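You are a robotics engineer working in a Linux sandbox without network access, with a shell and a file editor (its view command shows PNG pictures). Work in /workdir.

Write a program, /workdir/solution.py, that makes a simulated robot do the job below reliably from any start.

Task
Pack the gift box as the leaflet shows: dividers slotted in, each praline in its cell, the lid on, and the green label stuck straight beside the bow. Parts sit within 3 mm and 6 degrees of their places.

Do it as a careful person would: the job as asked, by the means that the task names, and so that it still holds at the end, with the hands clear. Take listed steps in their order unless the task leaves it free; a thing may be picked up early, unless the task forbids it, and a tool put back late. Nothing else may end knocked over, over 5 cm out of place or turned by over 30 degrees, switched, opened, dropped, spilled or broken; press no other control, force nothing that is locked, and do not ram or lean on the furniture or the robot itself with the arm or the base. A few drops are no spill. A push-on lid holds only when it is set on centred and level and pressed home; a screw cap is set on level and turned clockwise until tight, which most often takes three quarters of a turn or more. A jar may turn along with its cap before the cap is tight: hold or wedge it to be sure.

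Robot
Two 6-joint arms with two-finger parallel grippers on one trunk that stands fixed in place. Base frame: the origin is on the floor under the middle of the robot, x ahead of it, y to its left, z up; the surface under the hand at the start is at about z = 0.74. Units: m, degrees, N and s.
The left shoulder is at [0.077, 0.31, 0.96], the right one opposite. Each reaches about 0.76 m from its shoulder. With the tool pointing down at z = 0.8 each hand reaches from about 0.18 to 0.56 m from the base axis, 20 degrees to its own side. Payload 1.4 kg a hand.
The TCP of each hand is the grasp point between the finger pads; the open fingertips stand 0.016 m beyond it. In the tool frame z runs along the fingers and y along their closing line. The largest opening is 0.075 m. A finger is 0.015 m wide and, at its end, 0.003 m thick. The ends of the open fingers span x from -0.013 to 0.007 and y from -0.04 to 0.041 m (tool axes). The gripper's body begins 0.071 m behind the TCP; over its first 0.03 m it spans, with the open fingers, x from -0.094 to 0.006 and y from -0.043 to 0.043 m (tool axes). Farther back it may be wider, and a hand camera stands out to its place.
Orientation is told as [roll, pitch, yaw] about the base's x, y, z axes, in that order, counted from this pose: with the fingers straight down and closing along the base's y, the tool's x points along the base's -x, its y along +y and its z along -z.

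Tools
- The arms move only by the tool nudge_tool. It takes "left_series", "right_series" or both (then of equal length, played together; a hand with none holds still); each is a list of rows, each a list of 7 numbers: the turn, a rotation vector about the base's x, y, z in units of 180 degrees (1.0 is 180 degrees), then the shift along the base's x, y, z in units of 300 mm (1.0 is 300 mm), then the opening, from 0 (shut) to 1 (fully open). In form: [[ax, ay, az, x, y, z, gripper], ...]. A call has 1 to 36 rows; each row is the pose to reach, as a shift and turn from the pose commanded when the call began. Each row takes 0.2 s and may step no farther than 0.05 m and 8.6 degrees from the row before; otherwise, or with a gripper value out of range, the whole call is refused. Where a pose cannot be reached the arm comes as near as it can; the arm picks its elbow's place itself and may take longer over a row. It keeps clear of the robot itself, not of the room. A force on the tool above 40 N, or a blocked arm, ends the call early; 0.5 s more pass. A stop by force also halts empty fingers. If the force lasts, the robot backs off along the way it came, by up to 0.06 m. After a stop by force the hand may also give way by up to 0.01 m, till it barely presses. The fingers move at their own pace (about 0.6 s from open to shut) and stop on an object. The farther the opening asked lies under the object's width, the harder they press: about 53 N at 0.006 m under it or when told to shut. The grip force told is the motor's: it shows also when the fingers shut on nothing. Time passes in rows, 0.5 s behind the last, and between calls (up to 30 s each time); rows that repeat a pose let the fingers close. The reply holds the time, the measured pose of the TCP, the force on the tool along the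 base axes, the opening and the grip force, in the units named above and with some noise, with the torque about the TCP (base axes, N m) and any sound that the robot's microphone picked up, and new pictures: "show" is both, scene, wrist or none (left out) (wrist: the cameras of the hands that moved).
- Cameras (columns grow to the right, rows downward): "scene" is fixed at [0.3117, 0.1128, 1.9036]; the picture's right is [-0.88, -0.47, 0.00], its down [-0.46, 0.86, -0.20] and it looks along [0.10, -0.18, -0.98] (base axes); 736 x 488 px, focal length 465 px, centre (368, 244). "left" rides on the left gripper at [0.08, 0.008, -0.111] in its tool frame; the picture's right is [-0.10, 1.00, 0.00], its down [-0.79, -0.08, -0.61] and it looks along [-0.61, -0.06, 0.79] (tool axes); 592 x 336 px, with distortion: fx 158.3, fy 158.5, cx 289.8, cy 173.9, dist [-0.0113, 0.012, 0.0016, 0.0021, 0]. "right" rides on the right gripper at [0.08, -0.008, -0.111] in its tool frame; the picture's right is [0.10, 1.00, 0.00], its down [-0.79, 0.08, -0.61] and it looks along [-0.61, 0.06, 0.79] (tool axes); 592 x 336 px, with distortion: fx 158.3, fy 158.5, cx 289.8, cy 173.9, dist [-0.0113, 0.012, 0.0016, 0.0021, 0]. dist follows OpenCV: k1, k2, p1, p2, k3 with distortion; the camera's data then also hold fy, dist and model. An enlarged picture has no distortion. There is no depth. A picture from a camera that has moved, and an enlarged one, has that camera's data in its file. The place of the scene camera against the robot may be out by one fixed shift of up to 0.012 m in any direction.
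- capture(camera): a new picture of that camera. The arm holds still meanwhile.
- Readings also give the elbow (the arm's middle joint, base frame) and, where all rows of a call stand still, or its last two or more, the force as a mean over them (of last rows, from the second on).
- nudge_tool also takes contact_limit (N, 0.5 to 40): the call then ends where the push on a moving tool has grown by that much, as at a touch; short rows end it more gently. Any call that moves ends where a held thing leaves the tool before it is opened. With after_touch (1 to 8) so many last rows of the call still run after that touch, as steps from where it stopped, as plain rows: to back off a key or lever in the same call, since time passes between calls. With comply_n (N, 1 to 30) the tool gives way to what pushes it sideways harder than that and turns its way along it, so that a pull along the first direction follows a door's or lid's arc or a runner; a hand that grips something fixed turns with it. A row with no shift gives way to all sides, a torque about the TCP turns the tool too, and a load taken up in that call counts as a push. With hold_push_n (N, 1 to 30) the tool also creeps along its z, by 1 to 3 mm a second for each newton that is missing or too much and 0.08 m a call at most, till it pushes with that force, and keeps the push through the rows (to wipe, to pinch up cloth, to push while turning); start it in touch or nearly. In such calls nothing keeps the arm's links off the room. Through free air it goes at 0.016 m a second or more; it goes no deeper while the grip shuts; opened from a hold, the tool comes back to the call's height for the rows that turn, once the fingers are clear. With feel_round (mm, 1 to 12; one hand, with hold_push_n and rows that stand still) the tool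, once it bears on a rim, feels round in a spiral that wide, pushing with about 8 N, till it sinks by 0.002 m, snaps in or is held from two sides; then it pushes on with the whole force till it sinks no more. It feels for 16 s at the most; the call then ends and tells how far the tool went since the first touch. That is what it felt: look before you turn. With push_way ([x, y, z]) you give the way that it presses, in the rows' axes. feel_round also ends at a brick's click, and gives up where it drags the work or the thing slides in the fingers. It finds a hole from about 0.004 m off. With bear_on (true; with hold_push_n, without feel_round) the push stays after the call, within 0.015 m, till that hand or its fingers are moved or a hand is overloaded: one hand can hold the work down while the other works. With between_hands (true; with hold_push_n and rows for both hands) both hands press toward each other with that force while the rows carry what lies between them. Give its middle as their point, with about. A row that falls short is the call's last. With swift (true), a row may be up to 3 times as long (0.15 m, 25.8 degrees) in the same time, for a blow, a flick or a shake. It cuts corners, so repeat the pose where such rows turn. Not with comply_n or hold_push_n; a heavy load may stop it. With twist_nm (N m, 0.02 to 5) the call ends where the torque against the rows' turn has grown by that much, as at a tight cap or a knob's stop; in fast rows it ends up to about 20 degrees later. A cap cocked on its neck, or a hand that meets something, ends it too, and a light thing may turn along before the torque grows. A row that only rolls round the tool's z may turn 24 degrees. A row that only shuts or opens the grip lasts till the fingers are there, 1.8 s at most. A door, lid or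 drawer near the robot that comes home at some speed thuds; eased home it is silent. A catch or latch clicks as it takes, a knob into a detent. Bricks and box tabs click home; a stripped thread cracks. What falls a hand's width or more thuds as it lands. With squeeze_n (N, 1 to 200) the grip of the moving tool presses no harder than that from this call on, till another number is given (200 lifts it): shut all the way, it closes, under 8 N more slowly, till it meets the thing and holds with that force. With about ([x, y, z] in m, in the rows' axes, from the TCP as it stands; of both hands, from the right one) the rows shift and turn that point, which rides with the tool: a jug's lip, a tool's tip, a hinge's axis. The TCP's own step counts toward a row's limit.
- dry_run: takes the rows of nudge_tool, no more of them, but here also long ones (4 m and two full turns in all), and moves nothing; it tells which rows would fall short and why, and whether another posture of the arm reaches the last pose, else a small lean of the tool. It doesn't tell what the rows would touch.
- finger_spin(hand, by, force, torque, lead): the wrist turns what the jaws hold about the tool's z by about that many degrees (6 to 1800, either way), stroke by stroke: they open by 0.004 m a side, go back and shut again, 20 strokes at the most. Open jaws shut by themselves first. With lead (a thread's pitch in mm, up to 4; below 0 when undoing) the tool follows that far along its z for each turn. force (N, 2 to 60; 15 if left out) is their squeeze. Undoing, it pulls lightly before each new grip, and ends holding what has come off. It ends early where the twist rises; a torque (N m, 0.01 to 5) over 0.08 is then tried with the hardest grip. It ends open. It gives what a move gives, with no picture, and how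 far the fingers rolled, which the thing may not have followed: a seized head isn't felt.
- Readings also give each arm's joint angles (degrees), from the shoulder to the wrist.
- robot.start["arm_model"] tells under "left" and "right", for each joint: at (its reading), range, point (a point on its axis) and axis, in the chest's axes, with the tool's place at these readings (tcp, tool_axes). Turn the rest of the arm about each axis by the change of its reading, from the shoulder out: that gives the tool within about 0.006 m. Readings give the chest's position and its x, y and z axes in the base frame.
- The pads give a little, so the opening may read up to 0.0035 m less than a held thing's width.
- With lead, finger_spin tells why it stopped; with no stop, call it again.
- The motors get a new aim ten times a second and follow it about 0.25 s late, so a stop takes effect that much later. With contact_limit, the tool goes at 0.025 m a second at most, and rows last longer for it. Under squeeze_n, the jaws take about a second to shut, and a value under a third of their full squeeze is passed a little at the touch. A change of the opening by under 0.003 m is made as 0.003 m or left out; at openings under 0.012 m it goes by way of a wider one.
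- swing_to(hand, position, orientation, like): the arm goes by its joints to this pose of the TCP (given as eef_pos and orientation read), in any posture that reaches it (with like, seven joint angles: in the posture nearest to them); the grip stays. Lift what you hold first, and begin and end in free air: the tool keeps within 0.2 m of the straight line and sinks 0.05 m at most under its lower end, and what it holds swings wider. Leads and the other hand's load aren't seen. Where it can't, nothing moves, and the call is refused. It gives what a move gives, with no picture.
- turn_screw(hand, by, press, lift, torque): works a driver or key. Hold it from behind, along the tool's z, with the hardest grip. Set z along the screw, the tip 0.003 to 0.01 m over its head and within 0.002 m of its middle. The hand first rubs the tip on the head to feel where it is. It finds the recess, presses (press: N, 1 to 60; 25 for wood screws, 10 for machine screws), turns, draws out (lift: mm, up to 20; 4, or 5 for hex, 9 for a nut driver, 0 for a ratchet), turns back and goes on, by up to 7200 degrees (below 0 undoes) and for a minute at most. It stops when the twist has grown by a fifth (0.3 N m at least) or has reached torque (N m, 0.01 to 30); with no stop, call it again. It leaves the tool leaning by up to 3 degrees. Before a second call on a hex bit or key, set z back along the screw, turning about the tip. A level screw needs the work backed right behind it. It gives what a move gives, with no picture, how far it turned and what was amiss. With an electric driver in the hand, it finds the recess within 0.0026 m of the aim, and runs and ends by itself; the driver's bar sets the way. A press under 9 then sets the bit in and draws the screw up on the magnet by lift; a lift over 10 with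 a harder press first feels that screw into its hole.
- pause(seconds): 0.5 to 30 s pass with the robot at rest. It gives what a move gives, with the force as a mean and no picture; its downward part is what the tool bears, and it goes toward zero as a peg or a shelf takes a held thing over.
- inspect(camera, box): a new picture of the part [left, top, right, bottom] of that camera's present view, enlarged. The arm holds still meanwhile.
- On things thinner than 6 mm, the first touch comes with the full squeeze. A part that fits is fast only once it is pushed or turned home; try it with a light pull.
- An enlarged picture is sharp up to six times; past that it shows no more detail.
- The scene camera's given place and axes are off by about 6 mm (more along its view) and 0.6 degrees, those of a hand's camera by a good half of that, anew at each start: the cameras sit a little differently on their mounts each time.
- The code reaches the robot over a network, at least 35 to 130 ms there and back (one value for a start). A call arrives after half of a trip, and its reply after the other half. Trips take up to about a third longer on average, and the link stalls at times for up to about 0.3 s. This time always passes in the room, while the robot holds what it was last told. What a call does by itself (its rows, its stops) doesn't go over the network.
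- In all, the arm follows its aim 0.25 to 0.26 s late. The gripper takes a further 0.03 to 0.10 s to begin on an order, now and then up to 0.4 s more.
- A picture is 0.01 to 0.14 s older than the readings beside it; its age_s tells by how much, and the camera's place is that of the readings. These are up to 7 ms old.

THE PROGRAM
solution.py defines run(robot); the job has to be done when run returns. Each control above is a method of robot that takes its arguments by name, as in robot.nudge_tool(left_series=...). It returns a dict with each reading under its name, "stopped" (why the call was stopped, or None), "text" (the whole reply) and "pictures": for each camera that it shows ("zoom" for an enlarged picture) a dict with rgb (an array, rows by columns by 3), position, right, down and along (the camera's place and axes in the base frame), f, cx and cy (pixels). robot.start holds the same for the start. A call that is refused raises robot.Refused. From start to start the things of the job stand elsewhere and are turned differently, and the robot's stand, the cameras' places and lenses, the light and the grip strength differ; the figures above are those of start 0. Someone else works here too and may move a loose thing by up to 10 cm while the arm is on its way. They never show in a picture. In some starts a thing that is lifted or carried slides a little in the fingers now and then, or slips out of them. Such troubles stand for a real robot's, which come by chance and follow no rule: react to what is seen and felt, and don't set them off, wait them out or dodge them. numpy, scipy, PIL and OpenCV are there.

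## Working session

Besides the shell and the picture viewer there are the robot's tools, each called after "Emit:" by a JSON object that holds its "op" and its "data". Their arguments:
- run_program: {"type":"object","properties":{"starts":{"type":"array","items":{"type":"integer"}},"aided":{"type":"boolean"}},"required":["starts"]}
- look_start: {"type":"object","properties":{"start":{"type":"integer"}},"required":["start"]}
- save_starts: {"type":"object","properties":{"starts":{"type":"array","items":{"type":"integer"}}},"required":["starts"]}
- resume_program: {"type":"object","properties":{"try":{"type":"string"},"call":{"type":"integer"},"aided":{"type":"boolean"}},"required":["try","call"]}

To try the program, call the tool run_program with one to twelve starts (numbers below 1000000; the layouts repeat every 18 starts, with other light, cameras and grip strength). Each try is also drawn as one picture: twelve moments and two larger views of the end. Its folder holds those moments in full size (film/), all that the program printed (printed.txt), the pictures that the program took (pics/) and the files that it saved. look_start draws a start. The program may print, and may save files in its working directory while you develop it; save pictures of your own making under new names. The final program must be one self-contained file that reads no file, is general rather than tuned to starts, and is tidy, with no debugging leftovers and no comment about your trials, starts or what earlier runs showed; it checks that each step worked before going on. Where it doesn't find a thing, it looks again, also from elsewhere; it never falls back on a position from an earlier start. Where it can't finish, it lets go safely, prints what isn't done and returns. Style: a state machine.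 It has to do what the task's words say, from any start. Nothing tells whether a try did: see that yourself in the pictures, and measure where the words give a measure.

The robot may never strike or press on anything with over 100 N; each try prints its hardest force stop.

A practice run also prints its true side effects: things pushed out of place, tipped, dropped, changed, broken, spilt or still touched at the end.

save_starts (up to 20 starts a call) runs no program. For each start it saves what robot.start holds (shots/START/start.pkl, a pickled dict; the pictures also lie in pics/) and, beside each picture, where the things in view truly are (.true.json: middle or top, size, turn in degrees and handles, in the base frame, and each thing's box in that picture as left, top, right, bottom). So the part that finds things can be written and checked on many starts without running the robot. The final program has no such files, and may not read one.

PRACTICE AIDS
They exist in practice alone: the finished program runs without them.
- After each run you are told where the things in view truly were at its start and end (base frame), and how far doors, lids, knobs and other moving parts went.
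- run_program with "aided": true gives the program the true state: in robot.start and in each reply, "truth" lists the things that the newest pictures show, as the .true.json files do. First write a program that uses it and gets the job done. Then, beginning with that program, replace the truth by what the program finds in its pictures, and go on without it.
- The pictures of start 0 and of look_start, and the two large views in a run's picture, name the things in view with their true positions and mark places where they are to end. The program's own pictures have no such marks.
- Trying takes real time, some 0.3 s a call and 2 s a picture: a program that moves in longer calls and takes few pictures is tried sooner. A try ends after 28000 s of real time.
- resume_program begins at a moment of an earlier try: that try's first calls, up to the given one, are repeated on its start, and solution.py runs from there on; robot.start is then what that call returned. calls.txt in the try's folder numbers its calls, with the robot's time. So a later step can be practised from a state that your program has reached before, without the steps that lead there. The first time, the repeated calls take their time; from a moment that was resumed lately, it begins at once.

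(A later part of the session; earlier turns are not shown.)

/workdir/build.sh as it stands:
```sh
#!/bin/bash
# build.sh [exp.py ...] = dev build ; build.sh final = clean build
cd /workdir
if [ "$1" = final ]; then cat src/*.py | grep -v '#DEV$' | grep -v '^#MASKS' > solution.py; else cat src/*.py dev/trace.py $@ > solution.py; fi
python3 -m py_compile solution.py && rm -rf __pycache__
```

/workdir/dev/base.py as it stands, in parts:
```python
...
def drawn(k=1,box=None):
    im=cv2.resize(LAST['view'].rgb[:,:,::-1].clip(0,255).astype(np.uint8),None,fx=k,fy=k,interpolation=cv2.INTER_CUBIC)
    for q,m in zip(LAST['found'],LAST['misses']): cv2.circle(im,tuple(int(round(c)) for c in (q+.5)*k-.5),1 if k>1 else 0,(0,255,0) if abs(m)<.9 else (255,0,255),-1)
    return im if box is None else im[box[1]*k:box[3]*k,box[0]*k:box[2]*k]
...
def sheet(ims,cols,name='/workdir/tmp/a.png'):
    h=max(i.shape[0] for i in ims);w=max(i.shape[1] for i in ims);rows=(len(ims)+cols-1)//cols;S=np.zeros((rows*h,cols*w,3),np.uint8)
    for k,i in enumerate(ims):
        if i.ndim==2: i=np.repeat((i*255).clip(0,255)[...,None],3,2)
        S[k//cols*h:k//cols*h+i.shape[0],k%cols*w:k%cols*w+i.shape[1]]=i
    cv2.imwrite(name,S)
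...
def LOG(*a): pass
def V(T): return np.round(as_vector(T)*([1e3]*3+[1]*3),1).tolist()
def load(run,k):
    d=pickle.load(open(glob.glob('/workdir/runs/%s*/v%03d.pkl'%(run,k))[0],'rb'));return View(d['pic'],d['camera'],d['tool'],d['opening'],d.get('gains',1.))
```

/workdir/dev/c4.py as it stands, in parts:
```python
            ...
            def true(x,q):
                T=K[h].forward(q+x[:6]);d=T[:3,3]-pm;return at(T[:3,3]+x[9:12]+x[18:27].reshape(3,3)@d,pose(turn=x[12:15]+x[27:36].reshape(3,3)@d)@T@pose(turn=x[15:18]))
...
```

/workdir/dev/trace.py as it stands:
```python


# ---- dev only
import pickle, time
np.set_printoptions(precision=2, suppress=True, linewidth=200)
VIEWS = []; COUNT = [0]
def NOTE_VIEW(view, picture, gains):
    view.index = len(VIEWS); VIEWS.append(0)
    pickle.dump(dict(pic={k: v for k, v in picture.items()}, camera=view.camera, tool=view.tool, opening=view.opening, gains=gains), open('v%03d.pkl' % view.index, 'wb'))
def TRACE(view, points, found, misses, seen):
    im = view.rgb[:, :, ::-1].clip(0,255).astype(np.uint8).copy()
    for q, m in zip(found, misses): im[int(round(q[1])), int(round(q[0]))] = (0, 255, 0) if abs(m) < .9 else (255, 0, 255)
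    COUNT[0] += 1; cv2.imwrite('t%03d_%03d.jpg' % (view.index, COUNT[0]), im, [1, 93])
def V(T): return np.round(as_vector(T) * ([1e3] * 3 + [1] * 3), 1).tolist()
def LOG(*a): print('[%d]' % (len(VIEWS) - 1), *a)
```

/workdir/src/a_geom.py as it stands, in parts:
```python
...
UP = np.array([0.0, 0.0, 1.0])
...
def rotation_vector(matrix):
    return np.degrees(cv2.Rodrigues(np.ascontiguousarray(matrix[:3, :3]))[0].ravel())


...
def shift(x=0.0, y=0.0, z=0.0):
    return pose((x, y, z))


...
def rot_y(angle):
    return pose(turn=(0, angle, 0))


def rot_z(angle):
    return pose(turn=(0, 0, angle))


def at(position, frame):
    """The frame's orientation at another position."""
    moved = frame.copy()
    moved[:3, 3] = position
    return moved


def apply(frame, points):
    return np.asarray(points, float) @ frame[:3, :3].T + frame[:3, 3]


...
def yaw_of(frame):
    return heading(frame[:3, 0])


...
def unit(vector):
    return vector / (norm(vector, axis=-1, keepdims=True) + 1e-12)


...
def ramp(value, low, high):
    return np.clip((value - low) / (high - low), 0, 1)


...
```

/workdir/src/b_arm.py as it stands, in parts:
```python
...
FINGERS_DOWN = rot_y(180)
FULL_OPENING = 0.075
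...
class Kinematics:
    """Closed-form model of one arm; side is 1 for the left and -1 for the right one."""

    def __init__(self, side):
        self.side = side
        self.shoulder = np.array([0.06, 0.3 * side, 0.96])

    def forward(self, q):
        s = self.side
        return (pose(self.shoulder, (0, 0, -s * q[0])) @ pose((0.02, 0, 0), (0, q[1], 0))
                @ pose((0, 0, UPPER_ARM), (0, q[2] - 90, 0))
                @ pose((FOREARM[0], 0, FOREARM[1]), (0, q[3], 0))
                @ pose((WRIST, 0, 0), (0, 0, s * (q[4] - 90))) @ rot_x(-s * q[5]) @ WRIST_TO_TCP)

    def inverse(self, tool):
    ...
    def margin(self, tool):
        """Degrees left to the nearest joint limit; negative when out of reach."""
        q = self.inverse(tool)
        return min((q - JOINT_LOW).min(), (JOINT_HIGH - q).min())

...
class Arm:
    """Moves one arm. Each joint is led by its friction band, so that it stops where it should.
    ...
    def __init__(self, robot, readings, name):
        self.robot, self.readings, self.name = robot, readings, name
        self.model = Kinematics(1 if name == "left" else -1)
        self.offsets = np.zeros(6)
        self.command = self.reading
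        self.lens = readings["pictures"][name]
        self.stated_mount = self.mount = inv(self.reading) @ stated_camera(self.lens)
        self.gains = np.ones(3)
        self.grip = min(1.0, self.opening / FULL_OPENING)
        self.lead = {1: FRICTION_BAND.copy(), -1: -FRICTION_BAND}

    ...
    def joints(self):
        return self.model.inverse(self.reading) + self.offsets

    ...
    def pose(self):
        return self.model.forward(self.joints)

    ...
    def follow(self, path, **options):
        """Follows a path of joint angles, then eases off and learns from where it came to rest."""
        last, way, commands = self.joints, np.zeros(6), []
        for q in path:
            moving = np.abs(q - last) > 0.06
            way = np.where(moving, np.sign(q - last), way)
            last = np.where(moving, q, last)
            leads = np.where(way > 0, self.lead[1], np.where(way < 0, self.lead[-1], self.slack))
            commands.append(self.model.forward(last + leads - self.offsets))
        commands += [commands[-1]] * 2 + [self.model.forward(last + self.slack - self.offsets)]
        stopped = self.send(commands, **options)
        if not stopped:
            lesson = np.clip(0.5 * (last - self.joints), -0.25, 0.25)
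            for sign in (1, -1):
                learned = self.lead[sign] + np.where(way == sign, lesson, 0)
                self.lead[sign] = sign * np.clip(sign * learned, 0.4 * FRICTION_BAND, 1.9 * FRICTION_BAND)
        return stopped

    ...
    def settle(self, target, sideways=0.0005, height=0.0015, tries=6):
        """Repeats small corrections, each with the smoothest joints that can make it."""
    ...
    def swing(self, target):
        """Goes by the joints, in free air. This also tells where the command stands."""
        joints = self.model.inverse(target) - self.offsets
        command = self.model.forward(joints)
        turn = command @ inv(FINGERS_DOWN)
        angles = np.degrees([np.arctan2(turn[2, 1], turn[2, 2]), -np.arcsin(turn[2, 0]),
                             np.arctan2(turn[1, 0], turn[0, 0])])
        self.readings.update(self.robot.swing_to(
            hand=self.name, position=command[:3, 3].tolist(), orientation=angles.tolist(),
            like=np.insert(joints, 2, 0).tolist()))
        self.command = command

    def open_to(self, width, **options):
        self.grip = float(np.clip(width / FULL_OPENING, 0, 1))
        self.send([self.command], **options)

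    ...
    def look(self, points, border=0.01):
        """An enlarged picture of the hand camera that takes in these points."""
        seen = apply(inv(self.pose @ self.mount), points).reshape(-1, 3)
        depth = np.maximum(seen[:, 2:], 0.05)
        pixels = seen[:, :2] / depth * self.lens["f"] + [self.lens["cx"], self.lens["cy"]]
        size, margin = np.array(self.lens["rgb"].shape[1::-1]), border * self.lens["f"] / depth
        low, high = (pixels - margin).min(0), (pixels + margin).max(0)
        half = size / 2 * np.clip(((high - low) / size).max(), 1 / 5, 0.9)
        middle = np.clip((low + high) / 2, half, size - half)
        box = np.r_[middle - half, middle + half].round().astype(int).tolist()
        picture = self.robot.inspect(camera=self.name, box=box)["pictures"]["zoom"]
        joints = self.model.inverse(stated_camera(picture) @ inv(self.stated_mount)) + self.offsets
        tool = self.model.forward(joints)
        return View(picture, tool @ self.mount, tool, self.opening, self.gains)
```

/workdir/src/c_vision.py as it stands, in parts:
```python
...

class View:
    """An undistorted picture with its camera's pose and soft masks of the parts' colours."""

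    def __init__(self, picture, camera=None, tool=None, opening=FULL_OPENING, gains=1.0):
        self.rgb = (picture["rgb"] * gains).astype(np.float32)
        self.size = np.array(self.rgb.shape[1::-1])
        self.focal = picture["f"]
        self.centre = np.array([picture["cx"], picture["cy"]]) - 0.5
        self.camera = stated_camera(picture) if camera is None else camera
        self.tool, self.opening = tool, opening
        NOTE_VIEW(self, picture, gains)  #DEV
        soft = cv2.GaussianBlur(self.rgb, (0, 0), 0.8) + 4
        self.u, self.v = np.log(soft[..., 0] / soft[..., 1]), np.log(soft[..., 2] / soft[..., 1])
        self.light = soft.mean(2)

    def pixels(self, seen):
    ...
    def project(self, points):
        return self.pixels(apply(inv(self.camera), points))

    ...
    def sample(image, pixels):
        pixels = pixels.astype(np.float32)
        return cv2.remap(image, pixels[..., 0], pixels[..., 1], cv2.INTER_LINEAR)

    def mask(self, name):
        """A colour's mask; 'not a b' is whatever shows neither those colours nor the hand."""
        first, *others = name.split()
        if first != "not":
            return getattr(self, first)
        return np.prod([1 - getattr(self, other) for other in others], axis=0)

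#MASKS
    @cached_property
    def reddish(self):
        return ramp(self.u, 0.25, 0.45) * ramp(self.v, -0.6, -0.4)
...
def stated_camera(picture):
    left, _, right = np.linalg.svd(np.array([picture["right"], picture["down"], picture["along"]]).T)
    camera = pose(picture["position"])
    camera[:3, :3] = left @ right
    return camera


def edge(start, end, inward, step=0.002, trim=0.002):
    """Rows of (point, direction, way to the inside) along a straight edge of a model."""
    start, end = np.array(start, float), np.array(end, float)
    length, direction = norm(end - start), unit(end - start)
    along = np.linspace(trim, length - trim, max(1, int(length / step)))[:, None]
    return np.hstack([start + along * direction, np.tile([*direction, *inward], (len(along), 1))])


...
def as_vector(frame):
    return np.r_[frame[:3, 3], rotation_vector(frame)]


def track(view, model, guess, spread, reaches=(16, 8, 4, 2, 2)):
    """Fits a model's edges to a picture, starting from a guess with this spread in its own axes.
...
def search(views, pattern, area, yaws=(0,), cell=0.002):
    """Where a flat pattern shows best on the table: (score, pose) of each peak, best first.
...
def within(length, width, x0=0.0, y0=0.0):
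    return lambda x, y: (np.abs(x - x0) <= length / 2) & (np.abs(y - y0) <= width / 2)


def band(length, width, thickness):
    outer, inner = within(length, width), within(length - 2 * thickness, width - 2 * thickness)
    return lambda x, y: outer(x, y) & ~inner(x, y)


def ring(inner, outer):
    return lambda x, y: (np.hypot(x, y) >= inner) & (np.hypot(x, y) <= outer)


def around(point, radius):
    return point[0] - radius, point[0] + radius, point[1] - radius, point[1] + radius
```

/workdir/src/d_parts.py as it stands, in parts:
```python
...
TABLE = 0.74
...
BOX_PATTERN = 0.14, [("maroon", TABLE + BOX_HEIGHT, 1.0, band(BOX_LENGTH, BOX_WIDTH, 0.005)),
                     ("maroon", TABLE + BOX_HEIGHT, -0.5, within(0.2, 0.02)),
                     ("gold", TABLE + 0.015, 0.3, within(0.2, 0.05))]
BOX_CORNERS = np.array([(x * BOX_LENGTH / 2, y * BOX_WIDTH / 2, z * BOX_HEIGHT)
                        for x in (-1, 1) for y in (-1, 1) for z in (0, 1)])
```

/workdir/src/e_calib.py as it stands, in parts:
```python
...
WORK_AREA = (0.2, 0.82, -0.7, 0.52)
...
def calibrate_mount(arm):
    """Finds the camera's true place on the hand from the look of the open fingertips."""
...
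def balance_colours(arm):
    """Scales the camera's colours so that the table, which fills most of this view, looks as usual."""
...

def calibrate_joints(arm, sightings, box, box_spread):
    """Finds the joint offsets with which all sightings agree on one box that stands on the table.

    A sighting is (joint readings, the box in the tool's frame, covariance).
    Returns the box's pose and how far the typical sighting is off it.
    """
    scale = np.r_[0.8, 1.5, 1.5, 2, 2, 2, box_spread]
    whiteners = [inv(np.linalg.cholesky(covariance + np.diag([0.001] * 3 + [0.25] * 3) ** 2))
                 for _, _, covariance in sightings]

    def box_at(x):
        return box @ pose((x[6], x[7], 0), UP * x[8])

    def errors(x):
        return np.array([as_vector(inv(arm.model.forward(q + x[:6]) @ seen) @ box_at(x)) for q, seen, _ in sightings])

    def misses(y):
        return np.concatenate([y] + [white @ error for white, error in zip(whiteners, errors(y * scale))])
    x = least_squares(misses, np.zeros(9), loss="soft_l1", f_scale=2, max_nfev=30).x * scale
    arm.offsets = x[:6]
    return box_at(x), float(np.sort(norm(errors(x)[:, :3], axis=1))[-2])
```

```bash
cd /workdir
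python3 - <<'E'
p='/workdir/src/b_arm.py';s=open(p).read()
s=s.replace('''    def __init__(self, side):
        self.side = side
        self.shoulder = np.array([0.06, 0.3 * side, 0.96])
''','''    def __init__(self, side, displacement=0.0):
        self.side = side
        self.shoulder = np.array([0.06, 0.3 * side, 0.96]) + displacement
''')
s=s.replace('''        self.model = Kinematics(1 if name == "left" else -1)
''','''        self.stated = self.model = Kinematics(1 if name == "left" else -1)
''')
s=s.replace("return self.model.inverse(self.reading) + self.offsets","return self.stated.inverse(self.reading) + self.offsets")
s=s.replace("self.model.forward(last + leads - self.offsets)","self.stated.forward(last + leads - self.offsets)").replace("self.model.forward(last + self.slack - self.offsets)","self.stated.forward(last + self.slack - self.offsets)")
s=s.replace("command = self.model.forward(joints)\n        turn","command = self.stated.forward(joints)\n        turn").replace("joints = self.model.inverse(stated_camera","joints = self.stated.inverse(stated_camera")
open(p,'w').write(s)
p='/workdir/src/e_calib.py';s=open(p).read()
s=s[:s.index("def calibrate_joints")]+'''def calibrate_joints(arm, sightings, box, box_spread):
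    """Finds the arm's errors with which all sightings agree on one box that stands on the table.

    The errors are joint offsets and a displacement, which together leave the TCP nearly right in
    the middle of the work area. A sighting is (joint readings, box in the tool's frame, covariance).
    Returns the box's pose and how far the sightings, but for the worst, are off it.
    """
    scale = np.r_[0.7, 1, 1, 2.5, 2, 2.5, [0.004] * 3, box_spread]
    whiteners = [inv(np.linalg.cholesky(4 * covariance + np.diag([0.001] * 3 + [0.25] * 3) ** 2))
                 for _, _, covariance in sightings]
    middle = arm.stated.inverse(arm.facing((0.42, 0.1 * arm.stated.side, 0.86), 10))

    def unpack(x):
        moved = arm.stated.forward(middle + x[:6]) - arm.stated.forward(middle)
        return Kinematics(arm.stated.side, x[6:9] - moved[:3, 3]), box @ pose((x[9], x[10], 0), UP * x[11])

    def errors(x):
        model, placed = unpack(x)
        return np.array([as_vector(inv(model.forward(q + x[:6]) @ seen) @ placed) for q, seen, _ in sightings])

    def misses(y):
        scaled = [white @ error for white, error in zip(whiteners, errors(y * scale))]
        return np.concatenate([y] + [miss / (1 + miss @ miss / 12) ** 0.25 for miss in scaled])
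    x = least_squares(misses, np.zeros(12), max_nfev=30).x * scale
    (arm.model, box), arm.offsets = unpack(x), x[:6]
    return box, float(np.sort(norm(errors(x)[:, :3], axis=1))[-2])
'''
open(p,'w').write(s)
p='/workdir/src/c_vision.py';s=open(p).read()
a=s.index("#MASKS");b=s.index("    @cached_property\n    def clear")
s=s[:a]+'''    def tinted(self, u, v, light=(0, 9)):
        """How well each pixel lies within these ranges of redness, blueness and lightness."""
        mask = 1.0
        for image, (low, high), soft in ((self.u, u, 0.03), (self.v, v, 0.03), (self.light, light, 0.03)):
            mask = mask * ramp(image, low - soft, low + soft) * ramp(-image, -high - soft, -high + soft)
        return mask

'''+s[b:]
a=s.index("    def mask(self");b=s.index("    def tinted")
s=s[:a]+'''    def mask(self, name):
        """A colour's soft mask; 'not a b' is whatever shows neither colour."""
        if name not in self.masks:
            first, *others = name.split()
            self.masks[name] = (np.prod([1 - self.mask(other) for other in others], axis=0)
                                if first == "not" else self.tinted(*COLOURS[first]))
        return self.masks[name]

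'''+s[b:]
s=s.replace("        self.light = soft.mean(2)\n","        self.light = soft.mean(2) / np.percentile(soft[::4, ::4].mean(2), 90)\n        self.masks = {}\n")
s=s.replace("class View:",'''# Ranges of log(red / green), log(blue / green) and lightness against the picture's bright parts.
COLOURS = {
    "hand": ((-0.2, 0.12), (-0.15, 0.2), (-1, 0.5)),
    "reddish": ((0.33, 9), (-0.5, 0.4)),
    "maroon": ((0.33, 9), (-0.14, 0.4), (-1, 0.52)),
    "gold": ((0.0, 0.5), (-9, -0.68)),
    "wood": ((0.2, 0.6), (-0.68, -0.3)),
    "label": ((-9, -0.38), (-9, -0.7)),
    "dark": ((0.09, 0.29), (-0.3, 0.0), (-1, 0.33)),
    "nut": ((0.14, 0.6), (-0.6, -0.2), (0.2, 0.7)),
    "square": ((0.22, 0.5), (-0.5, -0.17), (0.12, 0.55)),
    "pink": ((0.3, 0.75), (-0.04, 0.25), (0.36, 9)),
    "green": ((-0.42, -0.15), (-0.8, -0.35)),
    "red": ((1.05, 9), (-9, 9)),
}


class View:''')
open(p,'w').write(s)
E
cat > dev/c5.py <<'E'
exec(open('/workdir/dev/base.py').read())
class A:
    facing=Arm.facing
for s in (20,26,30,25,35,27):
    T=json.load(open(glob.glob(f'/workdir/shots/{s%18}/pics/*scene*.true.json')[0]))['things'];r=f'011_start{s}';box=pose([*T[0]['centre'][:2],TABLE],UP*T[0]['yaw']);B0=box
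    for side,ks,sp,sv in ((-1,range(4,9),(.03,.03,5),()),(1,range(12,17),(.003,.003,.5),(17,19,20))):
        a=A();a.stated=a.model=Kinematics(side);S=[];sh=[]
        for k in ks:
            v=load(r,k);g=search([v],BOX_PATTERN,around(box[:3,3],.06),np.arange(-90,90,4)+yaw_of(box),.003)[0][1];f=track(v,box_edges,g,[.015]*3+[4]*3,(24,12,6,3,2));sh.append(f.share)
            S.append((a.stated.inverse(v.tool),inv(v.tool)@f.pose,f.covariance))
        SM=inv(v.tool)@stated_camera(pickle.load(open(f'/workdir/runs/{r}/v{k:03d}.pkl','rb'))['pic']);M=inv(v.tool)@v.camera
        box,off=calibrate_joints(a,S,box,sp);print(s,np.array(sh),a.offsets,V(inv(B0)@box),'%.1f'%(off*1e3))
        for k in sv:
            p=pickle.load(open(f'/workdir/runs/{r}/v{k:03d}.pkl','rb'));tool=a.model.forward(a.stated.inverse(stated_camera(p['pic'])@inv(SM))+a.offsets);v=View(p['pic'],tool@M,tool,.075,p['gains']);o=[]
            p.update(tool=tool,camera=tool@M);pickle.dump(p,open(f'/workdir/runs/{r}/v{k+100:03d}.pkl','wb'))
            for t in T[7:]:
                n=t['name'].split()[0]
                if n=='white': continue
                sc,P=search([v],(.03,[(n,.753,1,ring(0,.01)),(n,.753,-1,ring(.022,.028))]),around(t['centre'],.025))[0]
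                if sc>.6: o.append(np.round((P[:2,3]-t['centre'][:2])*1e3).astype(int))
            print('     ',k,*o)
E
python3 dev/c5.py
```

```text
20 [0.66 0.67 0.56 0.69 0.86] [ 0.    0.38  0.63 -3.61 -0.25 -0.71] [3.4, 2.4, 0.0, 0.0, 0.0, -0.1] 5.8
20 [0.75 0.65 0.85 0.93 0.68] [-0.27  2.2   0.41 -0.72 -0.7   2.22] [4.6, 0.7, 0.0, 0.0, 0.0, 0.1] 5.7
      17 [-7 -5] [-5 -3] [ 1 -7] [ 5 -3] [ 1 -7] [ 1 -5] [ 3 -5]
      19 [-5  7] [-3 -3] [ 5 -1] [-1 -1] [-3  1] [-1  1]
      20 [-7 13] [-9 11] [-5  3] [-1  3] [-3  5] [-5  9]
26 [0.57 0.92 0.74 0.58 0.6 ] [-0.01  0.53  0.25  0.82  0.7  -0.64] [1.3, 3.9, 0.0, 0.0, 0.0, 0.5] 5.1
26 [0.84 0.73 0.73 0.81 0.82] [ 0.19  0.74  0.65  1.99 -0.25  3.31] [-0.3, 1.7, 0.0, 0.0, 0.0, 0.4] 3.5
      17 [-7  1] [-7  1] [1 5] [1 1] [-3  1] [-3  3] [-11   3]
      19 [ 3 -3] [ 7 -3] [-5 -3] [-3 -5] [-7 -3]
      20 [-7  1] [-7  1] [-1  1] [-1  1] [-5 -1] [-3 -1]
30 [0.56 0.88 0.62 0.61 0.69] [-0.    1.38  0.77  1.43  1.96 -4.74] [5.4, 4.8, 0.0, 0.0, 0.0, 0.1] 7.3
30 [0.67 0.6  0.69 0.94 0.62] [0.18 1.19 0.24 1.61 2.32 0.85] [1.2, 3.6, 0.0, 0.0, 0.0, 0.0] 5.4
      17 [-9  1] [-9  7] [-7  3] [-1  5] [-9 -1] [-11   3] [-7  1]
      19 [-9  3]
      20 [-11   5] [-9  7] [-7  1] [-5 -1] [-11   3] [-9 -1] [-7 -1]
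25 [0.8  0.65 0.8  0.88 0.6 ] [-0.    0.86 -0.52 -1.7   1.78  2.79] [0.5, -3.5, 0.0, 0.0, 0.0, 0.1] 3.8
25 [0.72 0.74 0.67 0.66 0.83] [ 0.19 -0.2   1.11  2.79  0.31 -2.13] [1.5, -4.2, 0.0, 0.0, 0.0, 0.1] 3.5
      17 [-7 -9] [-1  3] [-5 -3] [-5 -3]
      19 [-9 -3] [-9 -1] [-9 -3]
      20 [-15   3] [-7  7] [-13  -5] [-5 -3] [-17   1] [-15   3] [-17   1]
35 [0.6  0.55 0.85 0.85 0.52] [-0.01  0.88 -0.11  0.21 -1.32  3.04] [-1.3, -1.1, 0.0, 0.0, 0.0, 0.2] 1.8
35 [0.63 0.69 0.68 0.67 0.77] [-0.28  0.62  0.29  2.71 -0.7  -3.66] [-2.5, 1.3, 0.0, 0.0, 0.0, 0.0] 4.2
      17 [-9  5] [-11   9] [-1  1] [-3  3] [-7  1] [-9  3] [-5  1]
      19 [-9 -1] [-9  1]
      20 [-13  11] [-11  19] [-9 -1] [-5  3] [-13   3] [-13   5] [-13   3]
27 [0.75 0.75 0.6  0.5  0.8 ] [ 0.    0.97 -0.04  3.67  0.99 -0.83] [-11.7, -1.2, 0.0, 0.0, 0.0, -0.4] 12.1
27 [0.61 0.57 0.72 0.8  0.65] [ 0.19 -0.4   0.76  3.44  1.82 -2.79] [-5.8, -0.5, 0.0, 0.0, 0.0, -0.3] 8.0
      17 [-5  7] [-7 11] [-1 11] [-1 11] [-5  9] [-1 11]
      19 [-9  9] [-19   7]
      20 [-11  13] [-11  15] [-7  7] [-7  5] [-11   7] [-13  11] [-25   9]
```

```bash
cd /workdir && cat > dev/c6.py <<'E'
exec(open('/workdir/dev/base.py').read())
class A:
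    facing=Arm.facing
ims=[]
for s in (30,27,26):
    T=json.load(open(glob.glob(f'/workdir/shots/{s%18}/pics/*scene*.true.json')[0]))['things'];r=f'011_start{s}';box=pose([*T[0]['centre'][:2],TABLE],UP*T[0]['yaw']);B0=box
    for side,ks,sp,sv in ((-1,range(4,9),(.001,.001,.5),()),(1,range(12,17),(.001,.001,.5),(17,19,20))):
        a=A();a.stated=a.model=Kinematics(side);S=[];sh=[]
        for k in ks:
            v=load(r,k);g=search([v],BOX_PATTERN,around(box[:3,3],.06),np.arange(-90,90,4)+yaw_of(box),.003)[0][1];f=track(v,box_edges,g,[.015]*3+[4]*3,(24,12,6,3,2));sh.append(f.share)
            S.append((a.stated.inverse(v.tool),inv(v.tool)@f.pose,f.covariance))
            if s==30: ims.append(drawn())
        b,off=calibrate_joints(a,S,box,sp);print(s,a.offsets,(a.model.shoulder-a.stated.shoulder)*1e3)
        for (q,se,C),x in zip(S,sh):
            E=a.model.forward(q+a.offsets)@se;print('   ',np.round(q),'%.2f'%x,np.round((E-b)[:3,3]*1e3,1),rotation_vector(E@inv(b)),np.sqrt(np.diag(C))*([1e3]*3+[1]*3))
sheet(ims[:9],3)
E
python3 dev/c6.py
```

```text
30 [ 0.06  1.42  0.78  1.41  2.07 -4.63] [10.45  8.92  9.89]
    [32. 44. 58. 72. 90. -0.] 0.56 [-1.4  0.9  0.6] [-0.39 -0.01  0.02] [0.29 0.16 0.5  0.38 0.44 0.09]
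    [ 19.   2. 128.  21.  83.  48.] 0.88 [0.5 0.2 0.2] [ 0.17 -0.37  0.01] [0.12 0.13 0.2  0.09 0.16 0.09]
    [ 43.  36.  69.  72.  91. -60.] 0.62 [0.2 0.3 1.6] [-2.02  3.35  0.39] [0.43 0.15 0.54 0.49 0.62 0.13]
    [ 46.  -7. 122.  35.  96. -39.] 0.61 [ 2.2  6.2 -2.5] [-3.58  0.27 -0.7 ] [1.35 0.24 0.77 0.26 0.55 0.16]
    [24. 22. 78. 69. 88. 41.] 0.69 [ 0.2  0.6 -0.3] [ 0.09 -0.31 -0.05] [0.1  0.09 0.22 0.12 0.23 0.07]
30 [0.09 1.49 0.52 1.15 2.48 0.79] [ 7.39 -4.75 11.06]
    [50. 53. 44. 66. 90.  0.] 0.66 [-0.2 -0.8  0.5] [ 0.83 -0.05  0.13] [0.13 0.15 0.4  0.21 0.28 0.1 ]
    [ 61.  25. 101.  25.  95. -51.] 0.62 [-0.4 -6.5 -4.1] [ 0.68 -0.24  0.09] [1.36 0.23 0.51 0.29 0.42 0.15]
    [42. 48. 50. 69. 88. 61.] 0.69 [-0.   0.3  0.8] [-0.31  0.08  0.14] [0.19 0.09 0.21 0.13 0.27 0.08]
    [42. 17. 98. 36. 86. 42.] 0.94 [-0.5 -0.1  0.4] [-0.05 -0.19 -0.08] [0.09 0.14 0.21 0.08 0.12 0.07]
    [ 58.  37.  57.  68.  92. -42.] 0.62 [0.7 0.8 0.8] [ 0.93 -0.11  0.17] [1.18 0.19 0.89 0.28 0.61 0.12]
27 [ 0.08  1.09 -0.15  3.72  1.14 -0.97] [14.59  0.92  2.66]
    [25. 48. 53. 69. 90.  0.] 0.75 [ 0.3  0.  -0.2] [ 0.31 -0.31  0.02] [0.2  0.09 0.27 0.17 0.27 0.07]
    [ 14.  13. 116.  22.  84.  50.] 0.75 [-0.2 -0.2  0.6] [ 0.14 -0.28  0.05] [0.26 0.15 0.22 0.12 0.27 0.15]
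    [ 35.  38.  67.  67.  91. -60.] 0.60 [-0.6  5.4  3.5] [-5.16 -0.8  -0.72] [1.05 0.16 0.58 0.42 0.58 0.09]
    [ 36.   4. 112.  34.  95. -41.] 0.50 [ 1.7  6.4 -4. ] [-3.13  0.14 -0.98] [1.49 0.63 1.1  0.33 0.53 0.28]
    [17. 28. 69. 68. 88. 41.] 0.80 [-0.1  0.7 -1. ] [-0.1   0.02 -0.04] [0.14 0.12 0.23 0.18 0.32 0.1 ]
27 [-0.11 -0.28  0.49  3.63  1.81 -2.92] [  9.75 -11.86  -4.51]
    [47. 50. 53. 51. 90.  0.] 0.61 [ 0.6 -2.   2.1] [ 0.26  0.3  -0.01] [0.15 0.3  0.49 0.22 0.18 0.1 ]
    [ 56.  36.  84.  30.  95. -53.] 0.54 [-0.9 -6.4 -1.7] [ 0.89 -0.05  0.27] [1.73 0.35 0.84 0.36 0.44 0.17]
    [39. 53. 44. 65. 87. 62.] 0.72 [2.1 2.6 1.1] [0.55 0.19 0.23] [0.13 0.14 0.28 0.12 0.23 0.1 ]
    [39. 29. 80. 41. 86. 43.] 0.80 [ 1.3  1.8 -1.4] [0.15 0.28 0.16] [0.1  0.16 0.25 0.09 0.11 0.07]
    [ 54.  47.  41.  71.  93. -43.] 0.66 [-2.3 -0.9  0.5] [ 0.18  0.39 -0.1 ] [0.2  0.19 0.58 0.3  0.23 0.09]
26 [-0.06  0.55  0.34  0.68  0.86 -0.35] [5.81 3.   5.69]
    [27. 33. 79. 63. 90.  0.] 0.57 [ 0.7 -0.4 -0.8] [-1.29 -0.22 -0.23] [1.09 0.14 0.72 0.38 0.58 0.11]
    [ 11.  -7. 138.  20.  82.  46.] 0.92 [0.3 0.7 0.7] [ 0.17 -0.14 -0.01] [0.07 0.09 0.16 0.08 0.09 0.05]
    [ 37.  30.  79.  70.  90. -59.] 0.74 [-1.5  0.   0.4] [0.57 0.78 0.08] [0.24 0.13 0.35 0.34 0.37 0.08]
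    [ 42. -16. 131.  36.  98. -37.] 0.58 [ 0.5  0.5 -1.1] [-0.59  0.09  0.11] [0.26 0.14 0.42 0.26 0.16 0.08]
    [17. 18. 84. 70. 89. 40.] 0.60 [ 2.8 -0.7 -2.4] [-1.74 -5.43 -0.01] [0.17 0.06 0.35 0.15 0.28 0.04]
26 [ 0.26  0.75  0.69  1.95 -0.29  3.12] [14.33  1.66  8.55]
    [54. 53. 45. 62. 90.  0.] 0.84 [ 0.7 -0.4  0.8] [ 0.06 -0.17  0.13] [0.14 0.16 0.28 0.13 0.24 0.11]
    [ 63.  29.  95.  27.  95. -52.] 0.73 [-0.7 -2.8 -3.5] [-1.01  0.87 -0.87] [1.16 0.42 0.62 0.28 0.41 0.24]
    [45. 48. 51. 66. 88. 61.] 0.73 [-0.5  0.7  0.8] [ 0.63 -0.24  0.21] [0.25 0.14 0.3  0.18 0.34 0.12]
    [45. 21. 92. 37. 86. 42.] 0.81 [ 0.4  0.3 -0.2] [ 0.1  -0.01  0.12] [0.15 0.21 0.28 0.11 0.25 0.16]
    [ 62.  36.  61.  63.  93. -43.] 0.82 [-0.4 -0.3  0. ] [ 0.24 -0.29  0.04] [0.1  0.23 0.53 0.21 0.29 0.11]
```

View /workdir/tmp/a.png

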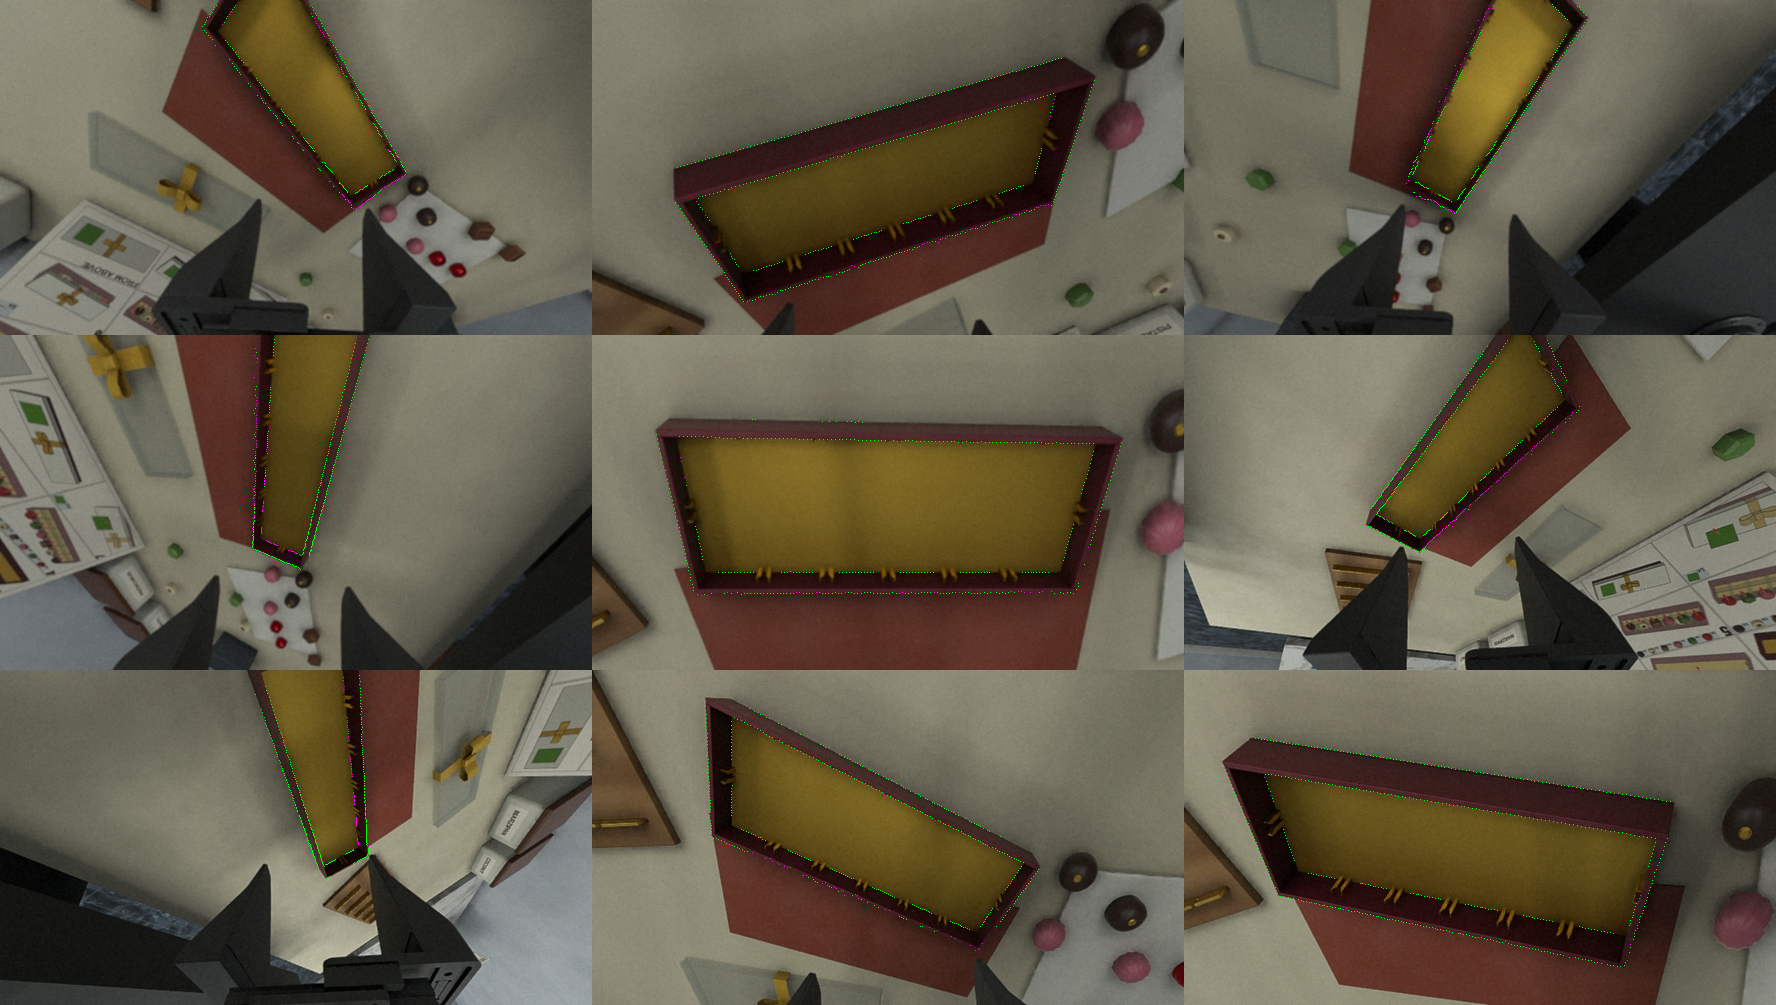

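```bash
cd /workdir && cat > dev/l1.py <<'E'
exec(open('/workdir/dev/base.py').read())
im=cv2.imread('runs/003_start16/l8.png');g=cv2.GaussianBlur(im.astype(np.float32),(0,0),.7).mean(2)
def line(a,b,skip=None):
    a,b=np.array(a,float),np.array(b,float);d=unit(b-a);n=np.array([-d[1],d[0]]);P=[]
    for t in np.linspace(.08,.92,40):
        if skip and skip[0]<t<skip[1]: continue
        s=np.arange(-4,4.01,.1);p=a+(b-a)*t;v=View.sample(g,(p+s[:,None]*n)[None])[0];P.append(p+n*s[v.argmin()])
    P=np.array(P);c=P.mean(0);d=np.linalg.svd(P-c)[2][0];return np.cross([*c,1],[*(c+d),1])
def quad(C,skip=None):
    L=[line(C[k],C[(k+1)%4],skip if k%2==0 else None) for k in range(4)];X=[np.cross(L[k-1],L[k]) for k in range(4)];return np.array([x[:2]/x[2] for x in X])
lid=quad([(274,223),(660,228),(641,352),(263,347)],(.42,.58));lab=quad([(545,247),(622,248),(610,332),(532,331)]);bow=quad([(411,275),(509,276),(506,302),(409,301)],(.3,.7))
print(lid,lab)
H=cv2.getPerspectiveTransform(lid.astype(np.float32),np.float32([(-1,1),(1,1),(1,-1),(-1,-1)]))
for q in (lab,bow): print(cv2.perspectiveTransform(q[None],H)[0]*[122.5,44])
# rectify the leaflet itself using the real camera to learn the aspect
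E
python3 dev/l1.py; python3 - <<'E'
exec(open('/workdir/dev/base.py').read())
# label size by triangulating its corners in survey views
def quadfit(v):
    m=(v.mask('label')>.5).astype(np.uint8);n,l,st,_=cv2.connectedComponentsWithStats(m);k=1+st[1:,4].argmax();c=max(cv2.findContours((l==k).astype(np.uint8),0,1)[0],key=len);h=cv2.convexHull(c)
    return cv2.approxPolyDP(h,6,True).reshape(-1,2),st[k,4]
for s in (20,26,30,25,35,27):
  for k in (119,120):
    v=load(f'011_start{s}',k);q,a=quadfit(v)
    if len(q)==4:
        d=np.c_[(q-v.centre)/v.focal,np.ones(4)]@v.camera[:3,:3].T;P=v.camera[:3,3]+d*((.81-v.camera[2,3])/d[:,2:]);print(s,k,a,P.mean(0)*1e3,norm(P-np.roll(P,1,0),axis=1)*1e3)
E
```

```text
[[272.99 222.47]
 [660.3  227.46]
 [641.1  351.62]
 [261.8  346.97]] [[545.18 245.53]
 [620.   252.21]
 [608.14 331.26]
 [532.74 327.64]]
[[ 51.26  30.42]
 [ 99.34  26.43]
 [ 99.26 -29.64]
 [ 50.43 -27.71]]
[[-30.36   8.76]
 [ 30.45   8.57]
 [ 30.35  -8.36]
 [-30.39  -9.03]]
20 119 6169 [513.08 379.3  810.  ] [51.9  46.53 48.66 59.69]
20 120 1274 [513.89 382.99 810.  ] [52.16 54.72 46.92 56.23]
26 119 4965 [549.91 421.06 810.  ] [47.47 58.81 48.57 58.88]
26 120 947 [549.25 420.9  810.  ] [48.9  53.88 46.64 51.64]
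30 119 3483 [516.4  441.17 810.  ] [46.61 38.28 48.28 29.22]
30 120 1257 [502.86 442.93 810.  ] [45.24 55.43 45.72 56.49]
25 119 3492 [580.18 433.09 810.  ] [49.8  55.54 49.31 57.96]
25 120 547 [572.18 441.91 810.  ] [49.43 17.07 57.74 39.7 ]
35 119 5253 [537.99 284.33 810.  ] [58.51 49.04 58.79 48.04]
35 120 1035 [535.79 284.14 810.  ] [49.49 52.93 46.93 52.72]
27 120 1951 [446.02 439.02 810.  ] [47.46 55.55 45.19 57.43]
```

```bash
cd /workdir && python3 - <<'E'
exec(open('/workdir/dev/base.py').read())
im=cv2.imread('runs/003_start16/l8.png').astype(np.float32)+4;v=-np.log(im[...,0]/im[...,1])
def line(a,b):
    a,b=np.array(a,float),np.array(b,float);d=unit(b-a);n=np.array([-d[1],d[0]]);P=[]
    for t in np.linspace(.1,.9,40):
        s=np.arange(-5,5.01,.1);p=a+(b-a)*t;g=View.sample(im[...,0],(p+s[:,None]*n)[None])[0];P.append(p+n*s[np.abs(g-(g[0]+g[-1])/2).argmin()])
    P=np.array(P);c=P.mean(0);d=np.linalg.svd(P-c)[2][0];return np.cross([*c,1],[*(c+d),1])
C=[(545,247),(622,248),(610,332),(532,331)];L=[line(C[k],C[(k+1)%4]) for k in range(4)];X=[np.cross(L[k-1],L[k]) for k in range(4)];lab=np.array([x[:2]/x[2] for x in X])
H=cv2.getPerspectiveTransform(np.float32([[272.99,222.47],[660.3,227.46],[641.1,351.62],[261.8,346.97]]),np.float32([(-1,1),(1,1),(1,-1),(-1,-1)]))
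print(cv2.perspectiveTransform(lab[None],H)[0]*[122.5,44])
E
cat >> src/d_parts.py <<'E'

LABEL_LENGTH, LABEL_WIDTH, DISPENSER_TOP = 0.058, 0.048, 0.81
LABEL_CORNERS = np.array([(x * LABEL_LENGTH / 2, y * LABEL_WIDTH / 2, 0) for x, y in ((1, 1), (-1, 1), (-1, -1), (1, -1))])
LABEL_PATTERN = 0.05, [("label", DISPENSER_TOP, 1.0, band(LABEL_LENGTH, LABEL_WIDTH, 0.008)),
                       ("label", DISPENSER_TOP, -0.5, band(LABEL_LENGTH + 0.02, LABEL_WIDTH + 0.02, 0.008)),
                       ("label", DISPENSER_TOP, -0.3, within(0.012, 0.02, 0.013))]


def label_edges(_eye):
    return [(np.vstack([edge(a, b, -a - b, 0.001) for a, b in zip(LABEL_CORNERS, np.roll(LABEL_CORNERS, 1, axis=0))]),
             "label", "not label hand")]
E
cat > dev/pre.py <<'E'

def viewpoint(arm, target, tilt, turn, in_tool):
    for extra in range(0, 60, 3):
        tool = arm.facing(target, tilt + extra, turn)
        tool = at(target - tool[:3, :3] @ in_tool, tool)
        if arm.model.margin(tool) > 15 and apply(tool, (0.09, 0, -0.12))[0] > 0.17: return tool
def find_box(view, area, yaw=0):
    score, guess = search([view], BOX_PATTERN, area, np.arange(-90, 90, 4) + yaw, 0.003)[0]
    fit = track(view, box_edges, guess, [0.015] * 3 + [4] * 3, (24, 12, 6, 3, 2))
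    print('%.2f/%.2f' % (score, fit.share), end=' ')
    return fit
def wide(a): return a.look(apply(a.pose, [(x, y, .26) for x in (.12, -.14) for y in (-.27, .27)]), 0)
def prelude(robot):
    rd = dict(robot.start); L, R = Arm(robot, rd, 'left'), Arm(robot, rd, 'right')
    if rd['time_s'] > 0: raise SystemExit
    box = None
    for a in (L, R): a.swing(a.facing((0.28, 0.36 * a.model.side, .98), 0))
    for a, spread in ((R, (.03, .03, 5)), (L, (.003, .003, .5))):
        a.open_to(FULL_OPENING); s = a.model.side
        a.line(at((0.25, .2 * s, .86), FINGERS_DOWN), step=.045); calibrate_mount(a)
        a.line(at((0.36, 0.1 * s, 1.0), rot_y(-15) @ FINGERS_DOWN), step=.045); balance_colours(a)
        if box is None: box = find_box(wide(a), WORK_AREA).pose
        box = pose((*box[:2, 3], TABLE), UP * yaw_of(box)); S = []
        for tilt, turn, d in ((10, 0, .2), (30, -50, .22), (5, 55, .2), (35, 35, .22), (5, -35, .22)):
            a.line(viewpoint(a, box[:3, 3], tilt, turn, (-0.03, 0, d)), step=.045)
            v = a.look(apply(box, BOX_CORNERS), .03); f = find_box(v, around(box[:3, 3], .12), yaw_of(box))
            S.append((a.model.inverse(v.tool), inv(v.tool) @ f.pose, f.covariance))
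        box, off = calibrate_joints(a, S, box, spread); LOG('cal', a.offsets, V(box), '%.1f' % (off * 1e3))
        a.line(a.facing((0.3, 0.4 * s, 1.0), 15), step=.045)
    return rd, L, R, box
def dump(robot, name, *arms):
    pickle.dump([{k: v for k, v in a.__dict__.items() if k not in ('robot', 'readings', 'stated', 'model')} | dict(shoulder=a.model.shoulder) for a in arms], open(name, 'wb'))
def restore(robot, path):
    rd = dict(robot.start); out = []
    for d in pickle.load(open(path, 'rb')):
        a = Arm.__new__(Arm); sh = d.pop('shoulder'); a.__dict__.update(d); a.robot, a.readings = robot, rd; s = 1 if a.name == 'left' else -1
        a.stated = Kinematics(s); a.model = Kinematics(s, sh - a.stated.shoulder); out.append(a)
    return (rd, *out)
def scene(robot, name, P, w=61):
    v = SC[0]; u = v.project(P); u = np.clip(u, [w, w * .663], v.size - [w, w * .663])
    p = robot.inspect(camera='scene', box=[int(x) for x in (u[0] - w, u[1] - w * .663, u[0] + w, u[1] + w * .663)])['pictures']['zoom']
    cv2.imwrite(name + '.png', p['rgb'][:, :, ::-1])
def shot(a, name, P, r=.05):
    v = a.look([P], r); cv2.imwrite(name + '.png', v.rgb[:, :, ::-1].clip(0, 255).astype(np.uint8)); return v
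SC = []
E
cat > dev/e6.py <<'E'

def pinch(label, depth, pitch, roll=90):
    P = apply(label, (-LABEL_LENGTH / 2 + depth, 0, 0))
    tool = rot_z(yaw_of(label)) @ rot_y(-(90 - pitch)) @ rot_z(roll) @ FINGERS_DOWN
    return at(P - tool[:3, 2] * .016, tool)
def run(robot):
    rd, L, R, box = prelude(robot); SC.append(View(robot.start['pictures']['scene']))
    L.line(at((.42, .34, 1.0), rot_y(-15) @ FINGERS_DOWN), step=.045)
    v = wide(L); sc, lab = search([v], LABEL_PATTERN, (.35, .7, .2, .55), np.arange(-60, 61, 5))[0]; lab = shift(z=DISPENSER_TOP - TABLE) @ lab
    for tilt, d in ((15, .08), (35, .05)):
        L.line(viewpoint(L, lab[:3, 3], tilt, 0, (0.02, 0, d)), step=.045); v = L.look(apply(lab, LABEL_CORNERS), .025)
        f = track(v, label_edges, lab, [.01] * 3 + [1, 1, 5], (40, 20, 10, 4, 2)); LOG('label %.2f' % f.share, V(f.pose)); lab = f.pose
    lab = pose(lab[:3, 3], UP * yaw_of(lab))
    G = pinch(lab, .012, 12, 90); LOG(L.model.inverse(G))
    L.line(shift(z=.06) @ G @ shift(z=-.04), step=.03); L.open_to(.03); L.line(G @ shift(z=-.03))
    v = L.look(apply(lab, LABEL_CORNERS), .025); f = track(v, label_edges, lab, [.004] * 3 + [.7, .7, 1], (20, 10, 4, 2)); LOG('label %.2f' % f.share, V(f.pose))
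    L.settle(G @ shift(z=-.03)); L.line(G, step=.005); L.settle(G); scene(robot, 's0', lab[:3, 3])
    dump(robot, 'ck.pkl', L, R); pickle.dump((lab, G), open('lab.pkl', 'wb')); robot.pause(seconds=.5)
    L.open_to(0); LOG(rd['text'][:400]); scene(robot, 's1', lab[:3, 3])
    L.line(shift(z=.012) @ G, step=.003); LOG(rd['left_ft_force']); scene(robot, 's2', lab[:3, 3])
    L.line(shift(z=.03) @ G, step=.003); LOG(rd['left_ft_force']); scene(robot, 's3', lab[:3, 3])
    L.line(shift(z=.06) @ G, step=.005); LOG(rd['left_ft_force']); scene(robot, 's4', lab[:3, 3] + UP * .04); shot(L, 'w4', apply(L.pose, (0, 0, .03)))
    dump(robot, 'ck2.pkl', L, R)
E
./build.sh dev/pre.py dev/e6.py && echo ok
```

```text
[[ 49.58  30.55]
 [100.32  30.13]
 [100.25 -30.47]
 [ 49.58 -30.08]]
ok
```

Emit:
{"op": "run_program", "data": {"starts": [8]}}

```text
start 8: the program crashed; ended at 19 s after 10 calls; force stops 0; side effects: none; picture: runs/012_start8/film.png
truly, at the start (base frame, m): praline box middle [0.39, -0.141, 0.756], turned 58.0 degrees; long divider middle [0.587, -0.408, 0.752], turned -60.0 degrees; short divider middle [0.464, -0.364, 0.752], turned 30.0 degrees; short divider middle [0.49, -0.407, 0.752], turned 30.0 degrees; short divider middle [0.515, -0.45, 0.752], turned 30.0 degrees; short divider middle [0.54, -0.493, 0.752], turned 30.0 degrees; short divider middle [0.566, -0.536, 0.752], turned 30.0 degrees; dark dome praline middle [0.488, 0.151, 0.756], turned -90.0 degrees; dark dome praline middle [0.478, 0.096, 0.756], turned -87.0 degrees; white nut praline middle [0.666, 0.287, 0.749], turned 34.0 degrees; white nut praline middle [0.72, 0.213, 0.749], turned 92.0 degrees; square milk praline middle [0.466, 0.283, 0.755],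 turned -40.0 degrees; square milk praline middle [0.41, 0.111, 0.75], turned -170.0 degrees; pink fluted praline middle [0.577, 0.156, 0.756], turned 22.0 degrees; pink fluted praline middle [0.545, 0.094, 0.756], turned -90.0 degrees; green pistachio praline middle [0.692, 0.114, 0.75], turned 154.0 degrees
truly, at the end (base frame, m): praline box middle [0.39, -0.141, 0.756], turned 58.0 degrees; long divider middle [0.587, -0.408, 0.752], turned -60.0 degrees; short divider middle [0.464, -0.364, 0.752], turned 30.0 degrees; short divider middle [0.49, -0.407, 0.752], turned 30.0 degrees; short divider middle [0.515, -0.45, 0.752], turned 30.0 degrees; short divider middle [0.54, -0.493, 0.752], turned 30.0 degrees; short divider middle [0.566, -0.536, 0.752], turned 30.0 degrees; dark dome praline middle [0.488, 0.151, 0.756], turned -90.0 degrees; dark dome praline middle [0.478, 0.096, 0.756], turned -87.0 degrees; white nut praline middle [0.666, 0.287, 0.749], turned 34.0 degrees; white nut praline middle [0.72, 0.213, 0.749], turned 92.0 degrees; square milk praline middle [0.466, 0.283, 0.755], turned -40.0 degrees; square milk praline middle [0.41, 0.111, 0.75], turned -170.0 degrees; pink fluted praline middle [0.577, 0.156, 0.756], turned 22.0 degrees; pink fluted praline middle [0.545, 0.094, 0.756], turned -90.0 degrees; green pistachio praline middle [0.692, 0.114, 0.75], turned 154.0 degrees
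1.12/0.81 0.98/0.70 Traceback (most recent call last):
  File "<frozen runpy>", line 203, in _run_module_as_main
  File "<frozen runpy>", line 88, in _run_code
  File "solution.py", line 712, in run
    rd, L, R, box = prelude(robot); SC.append(View(robot.start['pictures']['scene']))
                    ~~~~~~~^^^^^^^
  File "solution.py", line 685, in prelude
    a.line(viewpoint(a, box[:3, 3], tilt, turn, (-0.03, 0, d)), step=.045)
    ~~~~~~^^^^^^^^^^^^^^^^^^^^^^^^^^^^^^^^^^^^^^^^^^^^^^^^^^^^^^^^^^^^^^^^
  File "solution.py", line 245, in line
    distance, angle = gap(last, target)
                      ~~~^^^^^^^^^^^^^^
  File "solution.py", line 80, in gap
    return norm(a[:3, 3] - b[:3, 3]), norm(rotation_vector(b @ inv(a)))
                           ~^^^^^^^
TypeError: 'NoneType' object is not subscriptable
```

```bash
cd /workdir && sed -i 's/and apply(tool, (0.09, 0, -0.12))\[0\] > 0.17: return tool/and (apply(tool, (0.09, 0, -0.12)) > [.2, 9, .89]).any(): return tool/' dev/pre.py && sed -i 's/LABEL_LENGTH, LABEL_WIDTH, DISPENSER_TOP = 0.058, 0.048, 0.81/LABEL_LENGTH, LABEL_WIDTH, DISPENSER_TOP = 0.06, 0.05, 0.81/' src/d_parts.py && ./build.sh dev/pre.py dev/e6.py && echo ok
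```

```text
ok
```

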